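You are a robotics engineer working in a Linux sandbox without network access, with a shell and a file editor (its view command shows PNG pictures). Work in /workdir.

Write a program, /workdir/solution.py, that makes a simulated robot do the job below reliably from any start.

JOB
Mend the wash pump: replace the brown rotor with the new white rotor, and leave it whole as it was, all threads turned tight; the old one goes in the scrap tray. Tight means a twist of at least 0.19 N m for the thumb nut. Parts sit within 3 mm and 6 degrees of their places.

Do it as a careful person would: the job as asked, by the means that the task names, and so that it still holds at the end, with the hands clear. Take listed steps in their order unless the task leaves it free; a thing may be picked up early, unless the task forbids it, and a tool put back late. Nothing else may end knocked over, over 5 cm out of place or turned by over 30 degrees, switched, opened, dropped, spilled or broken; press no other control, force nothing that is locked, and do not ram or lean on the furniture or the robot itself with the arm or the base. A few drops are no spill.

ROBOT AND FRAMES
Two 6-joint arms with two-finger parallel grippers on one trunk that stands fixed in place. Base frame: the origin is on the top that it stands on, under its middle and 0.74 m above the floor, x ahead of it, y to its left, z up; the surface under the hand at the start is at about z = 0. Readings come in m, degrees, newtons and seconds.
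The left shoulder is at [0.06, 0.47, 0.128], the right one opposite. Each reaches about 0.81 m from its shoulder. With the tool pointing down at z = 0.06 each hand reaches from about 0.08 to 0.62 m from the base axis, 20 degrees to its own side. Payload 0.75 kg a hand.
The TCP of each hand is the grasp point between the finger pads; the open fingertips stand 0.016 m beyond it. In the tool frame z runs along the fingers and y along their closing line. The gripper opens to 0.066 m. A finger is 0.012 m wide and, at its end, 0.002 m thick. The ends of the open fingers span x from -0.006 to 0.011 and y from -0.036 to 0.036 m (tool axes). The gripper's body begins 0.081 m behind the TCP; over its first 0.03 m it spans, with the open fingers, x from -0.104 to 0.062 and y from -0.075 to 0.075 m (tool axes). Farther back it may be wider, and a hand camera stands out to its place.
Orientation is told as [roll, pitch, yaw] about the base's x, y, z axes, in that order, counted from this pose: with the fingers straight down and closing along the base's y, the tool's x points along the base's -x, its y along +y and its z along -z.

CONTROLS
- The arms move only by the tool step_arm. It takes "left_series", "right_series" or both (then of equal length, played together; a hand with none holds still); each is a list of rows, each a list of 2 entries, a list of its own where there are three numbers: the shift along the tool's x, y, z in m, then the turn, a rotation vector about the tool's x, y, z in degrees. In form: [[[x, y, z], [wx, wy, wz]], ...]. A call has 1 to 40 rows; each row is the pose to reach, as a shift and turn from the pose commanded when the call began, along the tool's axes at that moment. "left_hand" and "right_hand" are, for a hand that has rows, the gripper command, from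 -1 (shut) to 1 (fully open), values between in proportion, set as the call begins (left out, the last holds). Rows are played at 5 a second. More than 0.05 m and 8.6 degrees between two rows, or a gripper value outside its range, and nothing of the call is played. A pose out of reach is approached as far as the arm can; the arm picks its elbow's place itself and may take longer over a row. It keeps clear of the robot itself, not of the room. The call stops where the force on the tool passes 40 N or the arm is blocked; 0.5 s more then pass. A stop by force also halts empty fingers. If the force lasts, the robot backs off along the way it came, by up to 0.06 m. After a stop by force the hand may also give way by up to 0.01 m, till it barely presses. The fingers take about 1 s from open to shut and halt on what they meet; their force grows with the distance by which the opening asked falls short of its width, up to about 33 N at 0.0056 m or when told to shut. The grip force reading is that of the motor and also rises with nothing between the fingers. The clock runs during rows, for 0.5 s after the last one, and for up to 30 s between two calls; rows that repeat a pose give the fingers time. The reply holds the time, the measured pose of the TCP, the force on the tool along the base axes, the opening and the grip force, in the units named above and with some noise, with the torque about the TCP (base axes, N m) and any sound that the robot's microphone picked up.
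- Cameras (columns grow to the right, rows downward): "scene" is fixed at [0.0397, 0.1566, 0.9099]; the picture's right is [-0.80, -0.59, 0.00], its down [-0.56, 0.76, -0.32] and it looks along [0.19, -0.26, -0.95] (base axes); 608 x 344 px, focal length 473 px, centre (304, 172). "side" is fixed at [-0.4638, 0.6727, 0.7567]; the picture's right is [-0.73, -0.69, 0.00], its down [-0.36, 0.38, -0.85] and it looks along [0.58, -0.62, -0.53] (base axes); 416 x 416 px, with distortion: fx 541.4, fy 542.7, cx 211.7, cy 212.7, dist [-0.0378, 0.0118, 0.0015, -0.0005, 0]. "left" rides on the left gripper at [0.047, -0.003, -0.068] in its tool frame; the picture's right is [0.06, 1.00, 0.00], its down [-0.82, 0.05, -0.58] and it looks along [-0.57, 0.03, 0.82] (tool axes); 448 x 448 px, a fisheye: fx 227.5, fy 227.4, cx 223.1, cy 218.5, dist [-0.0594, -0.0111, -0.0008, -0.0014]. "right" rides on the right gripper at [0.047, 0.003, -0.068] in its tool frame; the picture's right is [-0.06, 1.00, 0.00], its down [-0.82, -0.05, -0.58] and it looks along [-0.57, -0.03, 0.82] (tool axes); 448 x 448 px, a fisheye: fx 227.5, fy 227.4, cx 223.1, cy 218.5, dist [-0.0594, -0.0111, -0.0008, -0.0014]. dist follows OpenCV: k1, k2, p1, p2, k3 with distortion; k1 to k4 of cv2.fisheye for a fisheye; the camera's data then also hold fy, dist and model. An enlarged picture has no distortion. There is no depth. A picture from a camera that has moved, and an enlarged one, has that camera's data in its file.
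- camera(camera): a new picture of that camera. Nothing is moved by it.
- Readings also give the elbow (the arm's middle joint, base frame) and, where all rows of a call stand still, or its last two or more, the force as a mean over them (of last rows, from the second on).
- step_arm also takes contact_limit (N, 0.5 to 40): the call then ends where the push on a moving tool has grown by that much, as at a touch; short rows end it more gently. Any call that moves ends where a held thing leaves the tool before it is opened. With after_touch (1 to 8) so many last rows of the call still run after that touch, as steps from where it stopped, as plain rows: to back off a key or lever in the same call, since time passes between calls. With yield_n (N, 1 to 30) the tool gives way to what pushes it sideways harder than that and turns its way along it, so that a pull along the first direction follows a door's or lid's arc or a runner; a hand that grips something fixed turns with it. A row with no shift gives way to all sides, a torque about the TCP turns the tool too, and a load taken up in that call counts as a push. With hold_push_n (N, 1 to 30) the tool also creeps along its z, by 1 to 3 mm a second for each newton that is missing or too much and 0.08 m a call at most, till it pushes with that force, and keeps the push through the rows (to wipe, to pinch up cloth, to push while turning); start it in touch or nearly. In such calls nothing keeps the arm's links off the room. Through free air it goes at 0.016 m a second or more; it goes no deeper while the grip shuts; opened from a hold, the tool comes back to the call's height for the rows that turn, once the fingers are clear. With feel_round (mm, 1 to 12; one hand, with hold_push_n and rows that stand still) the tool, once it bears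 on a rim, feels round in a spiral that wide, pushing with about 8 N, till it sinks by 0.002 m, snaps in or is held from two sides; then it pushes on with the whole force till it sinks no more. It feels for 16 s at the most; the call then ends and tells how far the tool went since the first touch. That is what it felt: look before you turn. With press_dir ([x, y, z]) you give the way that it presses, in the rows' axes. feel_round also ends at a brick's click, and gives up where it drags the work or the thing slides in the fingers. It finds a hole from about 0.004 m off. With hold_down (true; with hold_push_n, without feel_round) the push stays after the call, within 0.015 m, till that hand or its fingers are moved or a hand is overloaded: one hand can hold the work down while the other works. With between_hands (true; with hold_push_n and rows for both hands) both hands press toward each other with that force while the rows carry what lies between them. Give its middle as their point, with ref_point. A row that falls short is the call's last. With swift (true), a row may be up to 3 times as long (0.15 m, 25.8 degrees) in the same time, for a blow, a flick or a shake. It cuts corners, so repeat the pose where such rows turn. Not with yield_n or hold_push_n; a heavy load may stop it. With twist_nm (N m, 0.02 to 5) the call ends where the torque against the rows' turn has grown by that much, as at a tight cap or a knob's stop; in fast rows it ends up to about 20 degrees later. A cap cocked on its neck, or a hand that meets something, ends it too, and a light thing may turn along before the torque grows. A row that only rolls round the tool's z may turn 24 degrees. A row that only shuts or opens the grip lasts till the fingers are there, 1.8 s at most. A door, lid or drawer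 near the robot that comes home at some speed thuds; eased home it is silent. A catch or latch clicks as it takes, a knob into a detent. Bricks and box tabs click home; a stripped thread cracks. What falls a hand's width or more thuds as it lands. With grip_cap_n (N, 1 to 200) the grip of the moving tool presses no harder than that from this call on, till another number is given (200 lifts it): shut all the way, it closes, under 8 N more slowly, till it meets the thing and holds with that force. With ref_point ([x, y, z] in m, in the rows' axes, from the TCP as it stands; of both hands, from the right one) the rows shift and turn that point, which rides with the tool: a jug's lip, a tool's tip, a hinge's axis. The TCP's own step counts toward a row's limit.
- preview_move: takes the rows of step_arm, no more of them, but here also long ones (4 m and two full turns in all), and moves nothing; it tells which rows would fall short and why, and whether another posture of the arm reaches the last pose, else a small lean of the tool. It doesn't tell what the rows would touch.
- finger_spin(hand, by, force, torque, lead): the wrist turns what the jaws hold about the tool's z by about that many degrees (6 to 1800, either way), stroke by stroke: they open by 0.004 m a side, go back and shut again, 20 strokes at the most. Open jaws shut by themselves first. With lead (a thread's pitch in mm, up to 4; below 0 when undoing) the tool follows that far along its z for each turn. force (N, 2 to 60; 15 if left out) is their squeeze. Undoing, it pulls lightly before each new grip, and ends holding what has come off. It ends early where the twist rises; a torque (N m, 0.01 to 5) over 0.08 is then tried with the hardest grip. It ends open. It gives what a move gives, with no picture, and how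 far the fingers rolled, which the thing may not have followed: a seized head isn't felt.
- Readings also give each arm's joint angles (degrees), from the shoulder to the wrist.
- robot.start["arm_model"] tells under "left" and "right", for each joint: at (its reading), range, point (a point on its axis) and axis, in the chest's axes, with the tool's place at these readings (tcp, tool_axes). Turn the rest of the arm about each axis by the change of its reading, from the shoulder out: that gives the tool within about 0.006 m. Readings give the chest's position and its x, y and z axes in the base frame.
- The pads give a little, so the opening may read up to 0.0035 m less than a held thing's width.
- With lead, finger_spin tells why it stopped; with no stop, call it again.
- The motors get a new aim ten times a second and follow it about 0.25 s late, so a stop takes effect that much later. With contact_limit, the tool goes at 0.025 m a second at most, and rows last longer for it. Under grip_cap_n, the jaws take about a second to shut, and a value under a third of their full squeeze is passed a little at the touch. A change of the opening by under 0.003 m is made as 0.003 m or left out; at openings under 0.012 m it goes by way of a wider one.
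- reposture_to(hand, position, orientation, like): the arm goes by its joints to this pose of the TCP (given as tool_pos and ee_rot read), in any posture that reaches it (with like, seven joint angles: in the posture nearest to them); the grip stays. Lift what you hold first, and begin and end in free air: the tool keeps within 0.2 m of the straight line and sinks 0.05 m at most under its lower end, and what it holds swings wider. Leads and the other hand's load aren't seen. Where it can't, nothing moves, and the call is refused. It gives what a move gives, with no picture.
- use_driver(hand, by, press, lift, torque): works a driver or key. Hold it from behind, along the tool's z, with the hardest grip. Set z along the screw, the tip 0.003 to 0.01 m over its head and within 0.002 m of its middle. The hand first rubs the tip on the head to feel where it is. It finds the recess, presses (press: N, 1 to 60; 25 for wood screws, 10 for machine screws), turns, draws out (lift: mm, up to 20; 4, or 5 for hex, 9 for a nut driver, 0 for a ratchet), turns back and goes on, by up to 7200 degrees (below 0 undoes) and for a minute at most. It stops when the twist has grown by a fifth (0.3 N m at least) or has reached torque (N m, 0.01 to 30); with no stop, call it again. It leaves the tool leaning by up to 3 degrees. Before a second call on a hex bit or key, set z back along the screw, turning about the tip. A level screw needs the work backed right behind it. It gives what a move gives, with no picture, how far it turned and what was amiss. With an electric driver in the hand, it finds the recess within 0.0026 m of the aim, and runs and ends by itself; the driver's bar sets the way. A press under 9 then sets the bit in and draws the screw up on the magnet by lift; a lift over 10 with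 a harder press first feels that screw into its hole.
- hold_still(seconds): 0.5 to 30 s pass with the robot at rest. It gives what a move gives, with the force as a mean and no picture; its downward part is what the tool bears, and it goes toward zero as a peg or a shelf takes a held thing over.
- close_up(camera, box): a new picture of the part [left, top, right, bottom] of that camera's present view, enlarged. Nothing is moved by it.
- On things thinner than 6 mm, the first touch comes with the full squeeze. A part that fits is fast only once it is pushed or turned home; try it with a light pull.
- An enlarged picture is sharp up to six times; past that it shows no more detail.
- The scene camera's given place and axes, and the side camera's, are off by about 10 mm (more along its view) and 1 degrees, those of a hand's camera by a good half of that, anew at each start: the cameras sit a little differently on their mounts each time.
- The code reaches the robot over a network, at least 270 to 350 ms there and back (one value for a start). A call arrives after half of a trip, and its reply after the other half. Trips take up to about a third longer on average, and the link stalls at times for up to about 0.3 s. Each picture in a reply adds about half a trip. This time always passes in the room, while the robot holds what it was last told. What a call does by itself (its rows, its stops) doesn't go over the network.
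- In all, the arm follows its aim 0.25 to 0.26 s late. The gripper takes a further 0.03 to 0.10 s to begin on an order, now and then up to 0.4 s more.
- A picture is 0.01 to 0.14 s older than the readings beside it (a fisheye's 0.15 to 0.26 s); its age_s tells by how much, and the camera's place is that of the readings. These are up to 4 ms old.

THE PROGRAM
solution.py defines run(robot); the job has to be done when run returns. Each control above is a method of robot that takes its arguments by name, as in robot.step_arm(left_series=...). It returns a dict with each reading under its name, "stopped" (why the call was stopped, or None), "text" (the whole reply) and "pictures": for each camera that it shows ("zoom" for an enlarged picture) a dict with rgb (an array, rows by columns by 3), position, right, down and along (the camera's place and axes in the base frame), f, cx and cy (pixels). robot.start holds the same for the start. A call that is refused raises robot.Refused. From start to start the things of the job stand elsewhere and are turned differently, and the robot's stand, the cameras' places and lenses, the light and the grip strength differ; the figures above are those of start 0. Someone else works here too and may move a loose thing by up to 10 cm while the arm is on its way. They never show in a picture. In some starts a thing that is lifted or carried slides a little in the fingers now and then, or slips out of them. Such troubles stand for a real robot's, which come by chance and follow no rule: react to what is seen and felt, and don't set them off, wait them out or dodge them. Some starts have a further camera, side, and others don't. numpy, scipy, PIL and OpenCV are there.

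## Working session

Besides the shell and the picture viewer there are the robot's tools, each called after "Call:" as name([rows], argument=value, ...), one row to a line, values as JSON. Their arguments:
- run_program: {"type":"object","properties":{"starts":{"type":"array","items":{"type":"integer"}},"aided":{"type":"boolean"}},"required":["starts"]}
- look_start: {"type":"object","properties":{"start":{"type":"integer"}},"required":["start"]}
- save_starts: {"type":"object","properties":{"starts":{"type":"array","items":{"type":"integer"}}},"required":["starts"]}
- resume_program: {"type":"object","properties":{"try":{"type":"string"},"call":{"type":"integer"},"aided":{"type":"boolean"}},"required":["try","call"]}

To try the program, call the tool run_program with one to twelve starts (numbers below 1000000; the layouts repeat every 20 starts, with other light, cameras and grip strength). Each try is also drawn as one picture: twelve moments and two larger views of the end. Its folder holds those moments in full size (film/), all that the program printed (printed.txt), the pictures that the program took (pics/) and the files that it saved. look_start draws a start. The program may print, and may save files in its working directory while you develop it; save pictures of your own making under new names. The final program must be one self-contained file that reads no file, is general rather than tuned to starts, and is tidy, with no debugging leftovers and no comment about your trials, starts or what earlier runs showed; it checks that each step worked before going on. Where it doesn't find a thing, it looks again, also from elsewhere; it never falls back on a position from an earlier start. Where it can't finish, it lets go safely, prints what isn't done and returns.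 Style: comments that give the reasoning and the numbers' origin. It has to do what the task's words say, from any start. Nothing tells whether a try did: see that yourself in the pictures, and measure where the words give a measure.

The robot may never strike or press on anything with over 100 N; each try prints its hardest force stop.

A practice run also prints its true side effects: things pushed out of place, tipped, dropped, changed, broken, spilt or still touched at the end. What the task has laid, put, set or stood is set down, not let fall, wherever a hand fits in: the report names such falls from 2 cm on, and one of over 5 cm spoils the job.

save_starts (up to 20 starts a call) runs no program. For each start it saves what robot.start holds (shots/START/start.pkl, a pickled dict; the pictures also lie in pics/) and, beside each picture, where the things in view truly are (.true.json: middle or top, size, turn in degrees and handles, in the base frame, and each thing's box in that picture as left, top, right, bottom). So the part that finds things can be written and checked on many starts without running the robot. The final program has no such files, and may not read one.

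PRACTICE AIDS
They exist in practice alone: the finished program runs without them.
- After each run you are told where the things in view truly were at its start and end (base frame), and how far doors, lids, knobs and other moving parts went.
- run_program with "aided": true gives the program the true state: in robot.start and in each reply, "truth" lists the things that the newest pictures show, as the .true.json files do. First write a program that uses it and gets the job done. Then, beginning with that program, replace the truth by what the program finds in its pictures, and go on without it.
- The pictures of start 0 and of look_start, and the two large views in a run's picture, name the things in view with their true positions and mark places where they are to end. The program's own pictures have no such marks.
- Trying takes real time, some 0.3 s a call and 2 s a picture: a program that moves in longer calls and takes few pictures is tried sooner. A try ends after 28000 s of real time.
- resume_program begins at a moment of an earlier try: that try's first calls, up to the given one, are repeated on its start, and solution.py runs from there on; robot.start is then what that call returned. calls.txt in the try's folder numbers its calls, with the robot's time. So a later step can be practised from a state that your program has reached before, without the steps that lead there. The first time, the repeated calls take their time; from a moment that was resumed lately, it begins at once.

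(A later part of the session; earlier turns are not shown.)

```bash
cd /workdir; sed -n 1,330p src/70_mend.py
```

```text
# ---------------------------------------------------------------------------
# The job.
# ---------------------------------------------------------------------------

STROKE = 300.0    # of the wrist's 340 degrees
FAST = 23.0       # degrees a row; a roll may have 24
PITCH = 1.0       # the studs are M6
NUT_DOWN = 90.0   # the height of a nut's foot on the housing
NUT_WAIST = 3.0   # on a stud the fingertips go this near a nut's foot: the pads are wider farther up
TIGHT = 0.3       # N m: the 0.19 asked for, and three times the noise of the reading


def opening(girth):
    """The opening for taking a part: 5 to spare on each side, which is more than the hand misses by."""
    return min(66.0, girth + 11)


class Repair(Crew):

    def __init__(self, robot):
        super().__init__(robot)
        self.nuts = [Nut("first thumb nut", STUDS[0]), Nut("second thumb nut", STUDS[1])]
        self.housing, self.ring = Housing("housing"), Ring("diffuser ring")
        self.old_rotor, self.new_rotor = Rotor("brown rotor", "tan"), Rotor("white rotor", "white", "black")
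        self.bench.things += self.nuts + [self.housing, self.ring, self.old_rotor, self.new_rotor]
        self.tray = None
        self.failed_holds = []   # since the last grasp that worked
        self.layings = 0         # how often a fallen part has been put down on its side

    # --- finding parts ---

    def seat_of(self, part):
        return self.motor.pose @ pose((0, part.stud, part.seat))

    def on_pump(self, part):
        """Whether a part is over the 150 mm plate and higher than it could lie there."""
        return np.abs(carry(inverse(self.plate.pose), part.middle)[:2]).max() < 70 and part.middle[2] > 45

    def on_stud(self, part):
        return isinstance(part, Nut) and part.stands and length((part.middle - self.seat_of(part)[:3, 3])[:2]) < 3

    def able(self, part):
        """The arms that can bring a part where it belongs; the left first, since it has the bare side of the bench.

        The right arm alone reaches the tray. A hand can point straight down up to 545 from
        its shoulder, and a rotor may be held aslant, which adds 100.
        """
        seat, reach = self.seat_of(part)[:3, 3], 645 if isinstance(part, Rotor) else 545
        arms = [arm for arm in (self.left, self.right) if length((seat - arm.shoulder)[:2]) < reach]
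        return [self.right] if part is self.old_rotor else arms or [self.nearer_arm(seat)]

    def arm_for(self, part, place):
        """The nearer arm, unless only the other is able and gets there without stretching or reaching past the mast."""
        able, nearer = self.able(part), self.nearer_arm(place)
        if length((place - self.plate.pose[:3, 3])[:2]) < 60:
            return able[0]
        past_mast = distances(self.mast.pose[None, :3, 3], [(*able[0].shoulder[:2], *place[:2], 80, -99, 99)])[0] < 0
        return nearer if nearer in able or past_mast or length((place - able[0].shoulder)[:2]) > 560 else able[0]

    def recheck(self, arm, part):
        """Whether a part is still about where it was; if so it is measured anew."""
        if self.on_pump(part):
            self.see_pump(arm)
        tilt = 1 if part.stands else 4
        return self.sight(arm, part, [4, 4, 3, tilt, tilt, 4], depths=(0, -5, 5))

    def spots(self, picture, part):
        """Where a part's colour shows, except on its twin, the mast and the leaflet. Spots next to these come last."""
        tall, eye = (self.mast, self.leaflet), picture.pose[:3, 3]
        spots, low = spots_like(picture, part, self.bench.tops(tall)), self.bench.known(tall)
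        for twin in self.bench.known([part]):
            if type(twin) is type(part):
                spots = spots[np.linalg.norm((spots - twin.middle)[:, :2], axis=1) > 1.3 * part.radius]
        spots = spots[~self.bench.hides(spots, eye, low, 0)]
        behind = eye + (spots - eye) * (eye[2] - 1) / (eye[2] - spots[:, 2:])   # where their rays meet the bench
        return spots[np.argsort(self.bench.hides(behind, eye, low, 0), kind="stable")]

    def judge(self, arm, picture, part, guesses):
        """Fit guesses and give each a worth: edges that match, less those that do not, weighed by the colour inside."""
        colours, fits = part.colours(picture), []
        for guess in guesses:
            on_end = abs(guess[2, 2]) > 0.999
            fit = self.fit(arm, picture, part, guess, [6, 6, 4] + ([1, 1, 10] if on_end else [8, 8, 8]), 30)
            inside, seen = picture.read(colours, carry(fit.pose, part.skin(-3)))
            fit.colour = (inside * seen).sum() / max(1, seen.sum())
            fit.worth = fit.count * (2 - 1 / max(fit.share * (1 + fit.colour) / 2, 0.01)) * (1.15 if on_end else 1)
            fits.append(fit)
        return fits

    def candidates(self, arm, picture, part, guesses):
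        """The few best fits that differ. If none is good, the part may lean on something, so it is tipped further."""
        fits = self.judge(arm, picture, part, guesses)
        best = max(fits, key=lambda fit: fit.count)
        if 0.3 < best.share < 0.75:
            fits += self.judge(arm, picture, part, part.tipped(best.pose, part.heart, (20, 40)))
        fits = [fit for fit in fits if fit.share > 0.4 and fit.count >= 20 and fit.colour > 0.15]
        fits.sort(key=lambda fit: -fit.worth)
        return [fits[k] for k in part.distinct([fit.pose for fit in fits], 4)]

    def identify(self, arm, part, place, guesses=None):
        """Whether the part lies near a place, as seen from two sides; if so its pose is noted."""
        self.look_at(arm, place, 160)
        if guesses:
            self.see_pump(arm)
        else:
            spots = self.spots(arm.picture(), part)
            misses = np.linalg.norm((spots - place)[:, :2], axis=1)
            if not (misses < 45).any():
                return False
            place = spots[np.argmin(misses)]
        picture = arm.picture(box_about(place, part.span + 22))
        guesses = guesses or likely_poses(picture, part, place, np.unique([0, place[2] - part.heart]))
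        firsts = self.candidates(arm, picture, part, guesses)
        if not firsts:
            return False
        place = carry(firsts[0].pose, part.heart * UP)
        self.look_at(arm, place, 160, 75, 80)
        seconds = self.judge(arm, arm.picture(box_about(place, part.span + 22)), part, [fit.pose for fit in firsts])
        first, second = max(zip(firsts, seconds), key=lambda pair: pair[0].worth + pair[1].worth)
        if first.worth + second.worth < 0 or second.count < 20:
            return False
        part.pose = second.pose
        return True

    def search(self, part):
        """Ever more poses at which a part seems to be: as last seen, in its seat, near where it was lost, anywhere."""
        if part.pose is not None:
            if part.stands:
                yield
            part.lose()
        tried = []
        if part.lost_at is not None:
            arm, seat = self.use(self.arm_for(part, part.lost_at)), self.seat_of(part)
            in_seat = [raised(seat, up) for up in np.arange(0, part.entry + 5, 8)]
            in_seat += part.tipped(raised(seat, part.entry - 5), 0, [22])   # cocked where it first meets its guides
            over_seat = length((part.lost_at - seat[:3, 3])[:2]) < 40
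            if over_seat and self.identify(arm, part, carry(seat, part.heart * UP), in_seat):
                yield
                part.pose = None
            self.overlook(self.use(arm), part.lost_at)
        for picture in self.wide_pictures():
            spots = [spot for spot in self.spots(picture, part) if all(length((spot - old)[:2]) > 20 for old in tried)]
            for spot in [spot for spot in spots if 170 < length(self.arm_for(part, spot).shoulder - spot) < 680][:3]:
                tried.append(spot)
                if self.identify(self.use(self.arm_for(part, spot)), part, spot):
                    yield
                    part.pose = None

    def find(self, part):
        """Bring an arm over a part and measure where it is now. Gives that arm."""
        for _ in self.search(part):
            arm = self.use(self.arm_for(part, part.middle))
            self.look_at(arm, part.top)
            if self.recheck(arm, part) or not part.stands:   # a fallen part has just been seen from two sides
                if not self.on_pump(part):
                    self.survey(arm)
                return arm
        raise Trouble(f"the {part.name} is nowhere to be seen")

    # --- picking up and setting down ---

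    def clearance(self, tool, part):
        """How far a hand has to rise for its fingertips to be well over a part."""
        return part.top[2] - carry(tool, (0, 0, TIP))[2] + 16

    def poses_for(self, arm, goal, hold, exact=False, wound=0.0):
        """The tool's poses that bring a part to a goal; unless exact, at any spin of the part."""
        if exact:
            return [goal @ hold]
        natural = arm.outward(goal[:3, 3]) + wound - arm.wound(goal @ hold)
        return [goal @ upright((0, 0, 0), natural + spin) @ hold for spin in SPINS]

    def untried(self, tool):
        """A hold that has just failed would fail again, and so would one much like it."""
        return all(length(gap(tool, failed)) > 14 for failed in self.failed_holds)

    def plan_hold(self, arm, part, goal):
        """How to take a part that stands, so that the hand has room both where it is and where it has to go."""
        best, most = None, -ROOM
        width, lift = opening(part.girth), part.entry + 35
        natural = arm.outward(part.middle) - yaw_of(part.pose)
        spins = [0, 180, 30, -30, 150, -150, 90, -90] if part is self.housing else [natural + spin for spin in SPINS]
        for lean in LEANS:
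            for spin in spins:
                hold = part.hold(lean, spin)
                room = self.choose(arm, filter(self.untried, [part.level @ hold]), width, [part], lift)[1]
                if goal is not None and room > most:
                    arrivals = self.poses_for(arm, goal, hold, part.symmetry)
                    room = min(room, self.choose(arm, arrivals, width, [part], lift)[1])
                if room > most + 0.5:
                    best, most = part.level @ hold, room
                if most >= ROOM:
                    return best
        return self.plan_hold(arm, part, None) if best is None and goal is not None else best

    def plan_righting(self, arm, part):
        """How to take a fallen part, and its width there.

        The hand slants toward the part's top, so that slanting the other way stands it up. That turns
        it by a right angle at most, so a part on its head is first laid on its side. One that is hemmed
        in is taken wherever the fingers fit, to be put down in the open.
        """
        def tools(leans, point, girth, endwise):
            for lean, spin in product([lean for lean in leans if not endwise or abs(lean) == 90], SPINS):
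                hold = part.hold(lean, level + spin + 180 * (lean > 0), point, endwise)
                if tilt_of(part.pose @ hold) > 180 - SLANT:
                    short = max(0.0, 2.5 - lowest_tip(part.pose @ hold, opening(girth)))
                    tool = raised(part.pose @ hold, short)
                    closes = distances(carry(hold, hand_points(girth + 3)), part.solids).min() > 0   # on that alone
                    if short < 6 and closes and self.untried(tool) and arm.reaches(tool @ pose((0, 0, -90))):
                        yield tool

        halfway = tilt_of(part.pose) / 2
        leans = sorted(range(-178, 179, 4), key=lambda lean: (max(abs(lean), 38), abs(abs(lean) - halfway)))
        good, poor = [lean for lean in leans if abs(lean) < 100], [lean for lean in leans if abs(lean) > 100]
        level = np.degrees(np.arctan2(part.pose[2, 1], part.pose[2, 0]))   # the spin for a level closing line
        best, most = (None, None), -ROOM
        for leans, (point, girth, endwise) in product((good, poor), [(None, part.girth, False)] + part.spare_grips):
            tool, room = self.choose(arm, tools(leans, point, girth, endwise), opening(girth), lift=60, enough=2)
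            if room > most:
                best, most = (tool, girth), room
            if most > 0.5:
                break
        return best

    def straddle(self, arm, part, tool, girth):
        """Bring the open fingers round a part, with a last look on the way in case it has been moved."""
        back = UP if part.stands else tool[:3, 2] / tool[2, 2]   # a fallen part may overhang its waist
        over = shifted(tool, self.clearance(tool, part) * back)
        arm.fingers(opening(girth))
        self.travel(arm, over)
        arm.settle(over, 2.5, 4)
        before = part.middle
        if not self.recheck(arm, part):
            raise Trouble(f"the {part.name} is no longer where it was")
        tool = shifted(tool, part.middle - before)
        arm.glide(tool)
        arm.settle(tool)

    def grasp(self, arm, part, girth):
        arm.fingers(0)
        if not girth - 5 < arm.width < girth + 1.7:   # the pads give by up to 3.5
            raise Trouble(f"the fingers have not closed on the {part.name}")
        arm.held, arm.held_width, part.grip = part, arm.width, inverse(arm.tool) @ part.pose

    def lift(self, arm, part):
        """Draw a part straight up till it is free of its guides, and see how it sits in the fingers."""
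        start = arm.tool
        for height in (12, part.entry + 22) if self.on_pump(part) else (25,):
            arm.glide(raised(start, height))
            if arm.tool[2, 3] < start[2, 3] + max(2, height - 17):   # a stretched arm trails by over a centimetre
                arm.glide(start)
                self.release(arm, part)
                raise Trouble(f"the {part.name} does not come free")
        self.feel(arm)

    def feel(self, arm):
        """Measure how the held part sits in the fingers, where it may have slid or swung."""
        part = arm.held
        seen = (self.sight(arm, part, [2, 2, 4, 3, 3, 2], 40, (0, 6, 12))
                or self.sight(arm, part, [4, 4, 6, 12, 12, 6], 70, (0, 8, 16)))
        if seen:
            part.grip = inverse(arm.tool) @ part.pose
        return seen

    def release(self, arm, part):
        """Let go, and rise till the fingers are clear of the part."""
        arm.held = None
        arm.fingers(opening(max(part.girth, arm.width)))
        arm.glide(raised(arm.tool, self.clearance(arm.tool, part) + 2), 30)

    def set_down(self, arm, tool):
        """Lower the held part to where the tool's pose puts it on a flat top, and let go."""
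        def bottom(tool):
            return carry(tool @ part.grip, part.skin())[:, 2].min()

        part = arm.held
        goal, floor = tool @ part.grip, bottom(tool)
        self.travel(arm, raised(tool, 35))
        self.feel(arm)
        if tilt_of(tool @ part.grip) > tilt_of(goal) + 8:
            raise Trouble(f"the {part.name} has swung in the fingers")
        tool = raised(tool, floor - bottom(tool))
        arm.move(raised(tool, 14), speed=60)
        arm.settle(raised(tool, 10), 3, 2.5)
        arm.glide(raised(tool, -4), 12)
        if bottom(arm.tool) > floor + 7:
            raise Trouble(f"something is in the way under the {part.name}")
        self.release(arm, part)
        if tilt_of(goal) > 5:   # it has toppled one way or the other
            self.look_at(arm, part.middle, 200)
            part.lose()

    def parking(self, arm):
        """The middle of where an arm puts parts down: between the pump and its shoulder."""
        pump = self.plate.pose[:3, 3]
        return pump + 170 * unit((arm.shoulder + (150, 0, 0) - pump) * (1, 1, 0))

    def park(self, arm):
        """Put the held part on bare bench where an able arm can take it, upright if the grip allows."""
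        part, able = arm.held, self.able(arm.held)
        near = self.parking(arm) if arm in able else np.array([280.0, 0, 0])   # both arms reach there
        # One that stays on its side has to be taken again with the opposite slant. So it is laid across
        # the arm, which slants to either side alike, and differently each time in case something is in the way.
        wound = (90, -90, 60, -120, 120, -60)[self.layings % 6] * (part.lean > 100)
        self.layings += part.lean > 100
        for margin, slant in product((35, 12), (SLANT - 2, SLANT - 8, 25, 10)):
            places = [place for place in self.bench.free_places(part, near, margin) if place[0] > 60
                      and 200 < length(place - arm.shoulder) < 640 and self.arm_for(part, place) in able]
            hold = part.landing(slant) @ inverse(part.grip)
            for place in places[:120:1 if part.lean < 10 else 3]:
                tools = self.poses_for(arm, upright(place), hold, wound=wound)
                if part.stands:   # unturned, it can be put back just as it was taken
                    tools = [upright(place, yaw_of(part.pose)) @ hold] + ([] if part.symmetry and slant > 30 else tools)
                enough = np.clip(lowest_tip(tools[0], opening(arm.width)) - 0.5, 0, ROOM)
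                tool, room = self.choose(arm, tools, opening(arm.width), lift=60, enough=enough)
                if room >= enough:
                    return self.set_down(arm, tool)
        raise Trouble(f"there is no free place for the {part.name}")

    def seat(self, arm, wound=0.0):
        """Lower the held part into the pump, with the wrist wound as asked where the part's spin is free.

        Tells whether that can be done as the part is held.
        """
        part = arm.held
        options = self.poses_for(arm, self.seat_of(part), inverse(part.grip), part.symmetry, wound)
        tool, room = self.choose(arm, options, opening(part.girth), lift=part.entry + 35)
```

```bash
cd /workdir; sed -n 331,621p src/70_mend.py
```

```text
        if room < -ROOM:
            return False
        spin = yaw_of(inverse(self.seat_of(part)) @ tool @ part.grip)
        # First onto its guides, then a little past its seat. A part that stays too high has met a rim.
        stages = [(part.entry - 8.5, 4.0)] + [(-2.5, 4.5)] * (part.entry > 10)
        self.travel(arm, raised(tool, part.entry + 32))
        for _ in range(5):
            arm.settle(raised(tool, part.entry + 32), 3, 4)
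            if not self.feel(arm):
                return False
            self.see_pump(arm)
            goal = self.seat_of(part) @ upright((0, 0, 0), spin)
            tool = goal @ inverse(part.grip)
            if self.room(arm, tool, opening(part.girth), loaded=False) < -ROOM:
                return False
            arm.glide(raised(tool, part.entry + 5))
            arm.settle(raised(tool, part.entry + 3), 0.35, 1.5, part.grip[:3, 3])
            for height, allowed in stages:
                arm.glide(raised(tool, height), 10)
                arm.shake_to(raised(tool, height))
                self.feel(arm)
                if part.pose[2, 3] > goal[2, 3] + height + allowed:
                    break
            else:
                return True
            arm.glide(raised(tool, part.entry + 32))
        print(f"the {part.name} does not go in; taking it anew")
        return False

    def see_tray(self):
        for picture in self.wide_pictures():
            self.tray = find_tray(picture)
            if self.tray is not None:
                return True
        raise Trouble("the scrap tray is nowhere to be seen")

    def scrap(self, arm):
        """Stand the held part in the middle of the tray. Tells whether that can be done as it is held."""
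        self.see_tray()
        self.use(arm)
        tool, room = self.choose(arm, self.poses_for(arm, upright(self.tray), inverse(arm.held.grip)), lift=60)
        if room > -ROOM:
            self.set_down(arm, tool)
        return room > -ROOM

    # --- the nuts ---

    def at_nut(self, nut, yaw):
        return pointing_down(nut.pose[:3, 3] + (NUT_WAIST + TIP) * UP, yaw)

    def straddle_nut(self, arm, nut, way):
        """Bring the open fingers round a nut on its stud, ready for a stroke: way is 1 to undo, -1 to do up."""
        self.straddle(arm, nut, self.at_nut(nut, arm.outward(nut.middle) - way * STROKE / 2), nut.girth)

    def stroke(self, arm, nut, way, pace, **options):
        """Turn the nut as far as the wrist goes and look how high it is. Tells whether a twist ended the stroke."""
        by = arm.outward(nut.middle) + way * STROKE / 2 - arm.wound(arm.tool)
        by = way * np.clip(way * by, 1, 36 * pace)
        stopped = arm.roll(by, pace, 0, PITCH * by / 360, **options)
        if abs(arm.width - nut.girth + 0.8) > 2.5 or not self.sight(arm, nut, [1, 1, 2, 0.3, 0.3, 1], 0):
            raise Trouble(f"the fingers have lost the {nut.name}")
        if way < 0 and not stopped:
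            arm.drag.append(arm.reading("torque")[2])
        return stopped

    def swing_back(self, arm, nut, way):
        """Let go and turn back for the next stroke; the joints' friction lets the hand creep, so centre it anew."""
        yaw = arm.outward(nut.middle) - way * STROKE / 2
        arm.roll(yaw - arm.wound(arm.tool), FAST, opening(nut.girth))
        miss = gap(self.at_nut(nut, yaw), arm.tool)
        if length(miss[:2]) > 1.5 or abs(miss[2]) > 2.5:
            arm.settle(self.at_nut(nut, yaw), 1.0, 2.2)

    def unscrew(self, arm, nut):
        """Turn a nut up till it is off its thread, with a stroke to spare, and keep hold of it."""
        at_top = nut.pose[2, 3] > nut.seat - 2
        self.straddle_nut(arm, nut, -1 if at_top else 1)
        if at_top:   # on the start of its thread, a nut will not turn backward till it has been turned on
            self.stroke(arm, nut, -1, FAST)
        spare = 0
        for count in range(14):
            stiff = count == 0 or nut.pose[2, 3] < NUT_DOWN + 0.8
            self.stroke(arm, nut, 1, 10 if stiff else FAST)
            spare += nut.pose[2, 3] > nut.seat - 0.8
            if spare > 2:
                return self.grasp(arm, nut, nut.girth)
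            self.swing_back(arm, nut, 1)
        raise Trouble(f"the {nut.name} does not come undone")

    def tighten(self, arm, nut):
        """The last few degrees. Tells whether the twist, less the wrist's friction, has reached TIGHT.

        A nut that stands fast rolls out of the fingers unless it lies in the middle of the pads.
        """
        arm.fingers(opening(nut.girth))
        yaw = max(arm.wound(arm.tool), arm.outward(nut.middle) - STROKE / 2 + 90)
        arm.settle(self.at_nut(nut, yaw) @ pose((-PAD_MIDDLE, 0, 0)))
        arm.fingers(0)
        if arm.roll(-45, 3, twist_nm=0.7 * TIGHT):
            for _ in range(8):
                arm.roll(-3, 1.5)   # the twist grows by 0.012 N m a degree
                nut.twist = arm.reading("torque")[2] - np.median(arm.drag or [0.1])
                if nut.twist >= TIGHT:
                    return True
        return False

    def screw_down(self, arm, nut):
        """Turn a nut down its stud, slowly near the end, where a late stop would tear the fingers off it."""
        arm.held = None
        for _ in range(18):
            low = nut.pose[2, 3] < NUT_DOWN + 1.8
            stopped = self.stroke(arm, nut, -1, 8 if low else FAST, twist_nm=0.07 if low else 0.15)
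            if stopped and low and self.tighten(arm, nut):
                return self.release(arm, nut)
            self.swing_back(arm, nut, -1)
        raise Trouble(f"the {nut.name} does not come tight")

    # --- the steps ---

    def back_off(self, arm):
        """After trouble: give up a part that is gone, and get the hand up into free air."""
        if arm.has_lost:
            arm.held.lose()
            arm.held = None
        if not arm.held:
            arm.fingers(min(66, max(arm.width + 11, 36)))
        if arm.tool[2, 3] < 170:
            arm.glide(raised(arm.tool, 40), 30)

    def persist(self, attempt, troubled=False):
        """Repeat an attempt till it tells that its aim is reached, or till one trouble keeps coming back."""
        troubles = []
        for _ in range(25):
            try:
                if troubled and self.working:
                    self.back_off(self.working)
                troubled = False
                if attempt():
                    return
            except TROUBLES as trouble:
                troubled = True
                troubles.append(str(trouble))
                if troubles.count(str(trouble)) > 2 and not isinstance(trouble, Slip):
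                    raise
                print(f"{trouble}; trying again")
        raise Trouble("attempt after attempt has failed")

    def neighbour(self, part, spared):
        """The nearest part that may be in the way of a hand that reaches for another."""
        def distance(other):
            return length((other.middle - part.middle)[:2]) - other.span

        others = [other for other in self.bench.known(spared) if isinstance(other, Part) and not self.on_pump(other)]
        if min(map(distance, others), default=np.inf) > 80:
            raise Trouble(f"there is no room to take the {part.name}")
        return min(others, key=distance)

    def take(self, arm, part, goal=None, spared=()):
        """Pick up a part, or else one that hems it in."""
        if self.on_stud(part):
            self.unscrew(arm, part)
        else:
            tool = self.plan_hold(arm, part, goal) if part.stands else None
            tool, girth = self.plan_righting(arm, part) if tool is None else (tool, part.girth)
            if tool is None:
                spared = [*spared, part, self.old_rotor]
                other = self.neighbour(part, spared)
                return self.take(self.find(other), other, spared=spared)
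            self.failed_holds.append(tool)
            self.straddle(arm, part, tool, girth)
            self.grasp(arm, part, girth)
            self.failed_holds.clear()
        self.lift(arm, part)

    def move_part(self, part, done, put=None, goal=None):
        """One attempt to bring a part somewhere. Tells whether it was there already.

        A part that is held askew, by the wrong arm or only to make room is put down on the bench.
        """
        if not self.working.held:
            arm = self.find(part)
            if done(part):
                return True
            self.take(self.use(arm), part, goal)
        arm = self.working
        well_held = arm.held is part and arm in self.able(part) and part.lean < 40 and abs(arm.width - part.girth) < 5
        if not (put and well_held and put(arm)):
            self.park(arm)
        return False

    def take_off(self, part):
        return self.move_part(part, lambda part: part.stands and part.pose[2, 3] < 5)

    def in_tray(self, part):
        if self.on_pump(part):
            return False
        self.overlook(self.working, part.middle)
        self.see_tray()
        return length((part.middle - self.tray)[:2]) < 55   # half the tray's width

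    def throw_away(self, part):
        return self.move_part(part, self.in_tray, self.scrap, upright(self.tray))

    def seated(self, part):
        """Whether a part is in its place, with a margin on the 3 mm and 6 degrees that are asked for."""
        off = six_of(inverse(self.seat_of(part)) @ part.pose)
        spun = part.symmetry and (off[5] + part.symmetry / 2) % part.symmetry - part.symmetry / 2
        return length(off[:2]) < 2 and off[2] < 2.5 and tilt_of(part.pose) < 3 and abs(spun) < 5.5

    def put_in(self, part):
        def put(arm):
            if self.seat(arm):
                self.release(arm, part)
            return not arm.held

        return self.move_part(part, self.seated, put, self.seat_of(part))

    def screw_on(self, nut):
        def put(arm):
            if nut.lean > 6 or not self.seat(arm, STROKE / 2):   # the wrist has to turn about the stud
                return False
            self.screw_down(arm, nut)
            return True

        if self.move_part(nut, self.on_stud, put, self.seat_of(nut)):
            self.straddle_nut(self.working, nut, -1)
            self.screw_down(self.working, nut)
        return nut.twist >= TIGHT

    def check_tight(self, nut):
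        """The second nut draws the housing down further, which can slacken the first."""
        arm = self.find(nut)
        self.straddle(arm, nut, self.at_nut(nut, arm.outward(nut.middle)) @ pose((-PAD_MIDDLE, 0, 0)), nut.girth)
        tight = self.tighten(arm, nut)
        self.release(arm, nut)
        return tight

    def prepare(self):
        """Find the pump. Its parts are expected in their seats, and each is looked at before it is touched."""
        self.set_up()
        for part in (self.housing, self.ring, self.old_rotor):
            part.pose = self.seat_of(part)
        for nut in self.nuts:
            nut.pose = raised(self.seat_of(nut), NUT_DOWN - nut.seat)
        return True

    def find_room(self):
        arm = self.use(self.left)
        self.look_at(arm, self.parking(arm), 330, 0)
        self.see_plate(arm)
        return self.survey(arm)

    def leave(self):
        """Put down what may still be held, and take the hand away."""
        arm = self.working
        if arm and arm.held:
            self.park(arm)
        if arm:
            self.travel(arm, self.rest_pose(arm))
        return True

    def steps(self):
        """The job in the leaflet's order: what is to be done, and an attempt at it."""
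        def each(words, action, *parts):
            return [(words.format(part.name), partial(action, part)) for part in parts]

        return [("find the pump", self.prepare),
                *each("find the {}", self.find, self.new_rotor),
                ("find the scrap tray", self.see_tray),
                ("find bare bench for the parts", self.find_room),
                *each("take off the {}", self.take_off, *self.nuts, self.housing, self.ring),
                *each("put the {} in the scrap tray", self.throw_away, self.old_rotor),
                *each("put in the {}", self.put_in, self.new_rotor, self.ring, self.housing),
                *each("screw on the {}", self.screw_on, *self.nuts),
                *each("check that the {} is still tight", self.check_tight, self.nuts[0]),
                ("take the hands away", self.leave)]


def run(robot):
    repair = Repair(robot)
    steps = repair.steps()
    try:
        while steps:
            repair.persist(steps[0][1])
            steps.pop(0)
    except TROUBLES as trouble:
        print(f"Stopped, since {trouble}. Not done: {', '.join(name for name, _ in steps)}.")
        with suppress(*TROUBLES):
            repair.persist(repair.leave, troubled=True)
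    else:
        print("The pump is mended; twist on the nuts:", " and ".join(f"{nut.twist:.2f} N m" for nut in repair.nuts))
```

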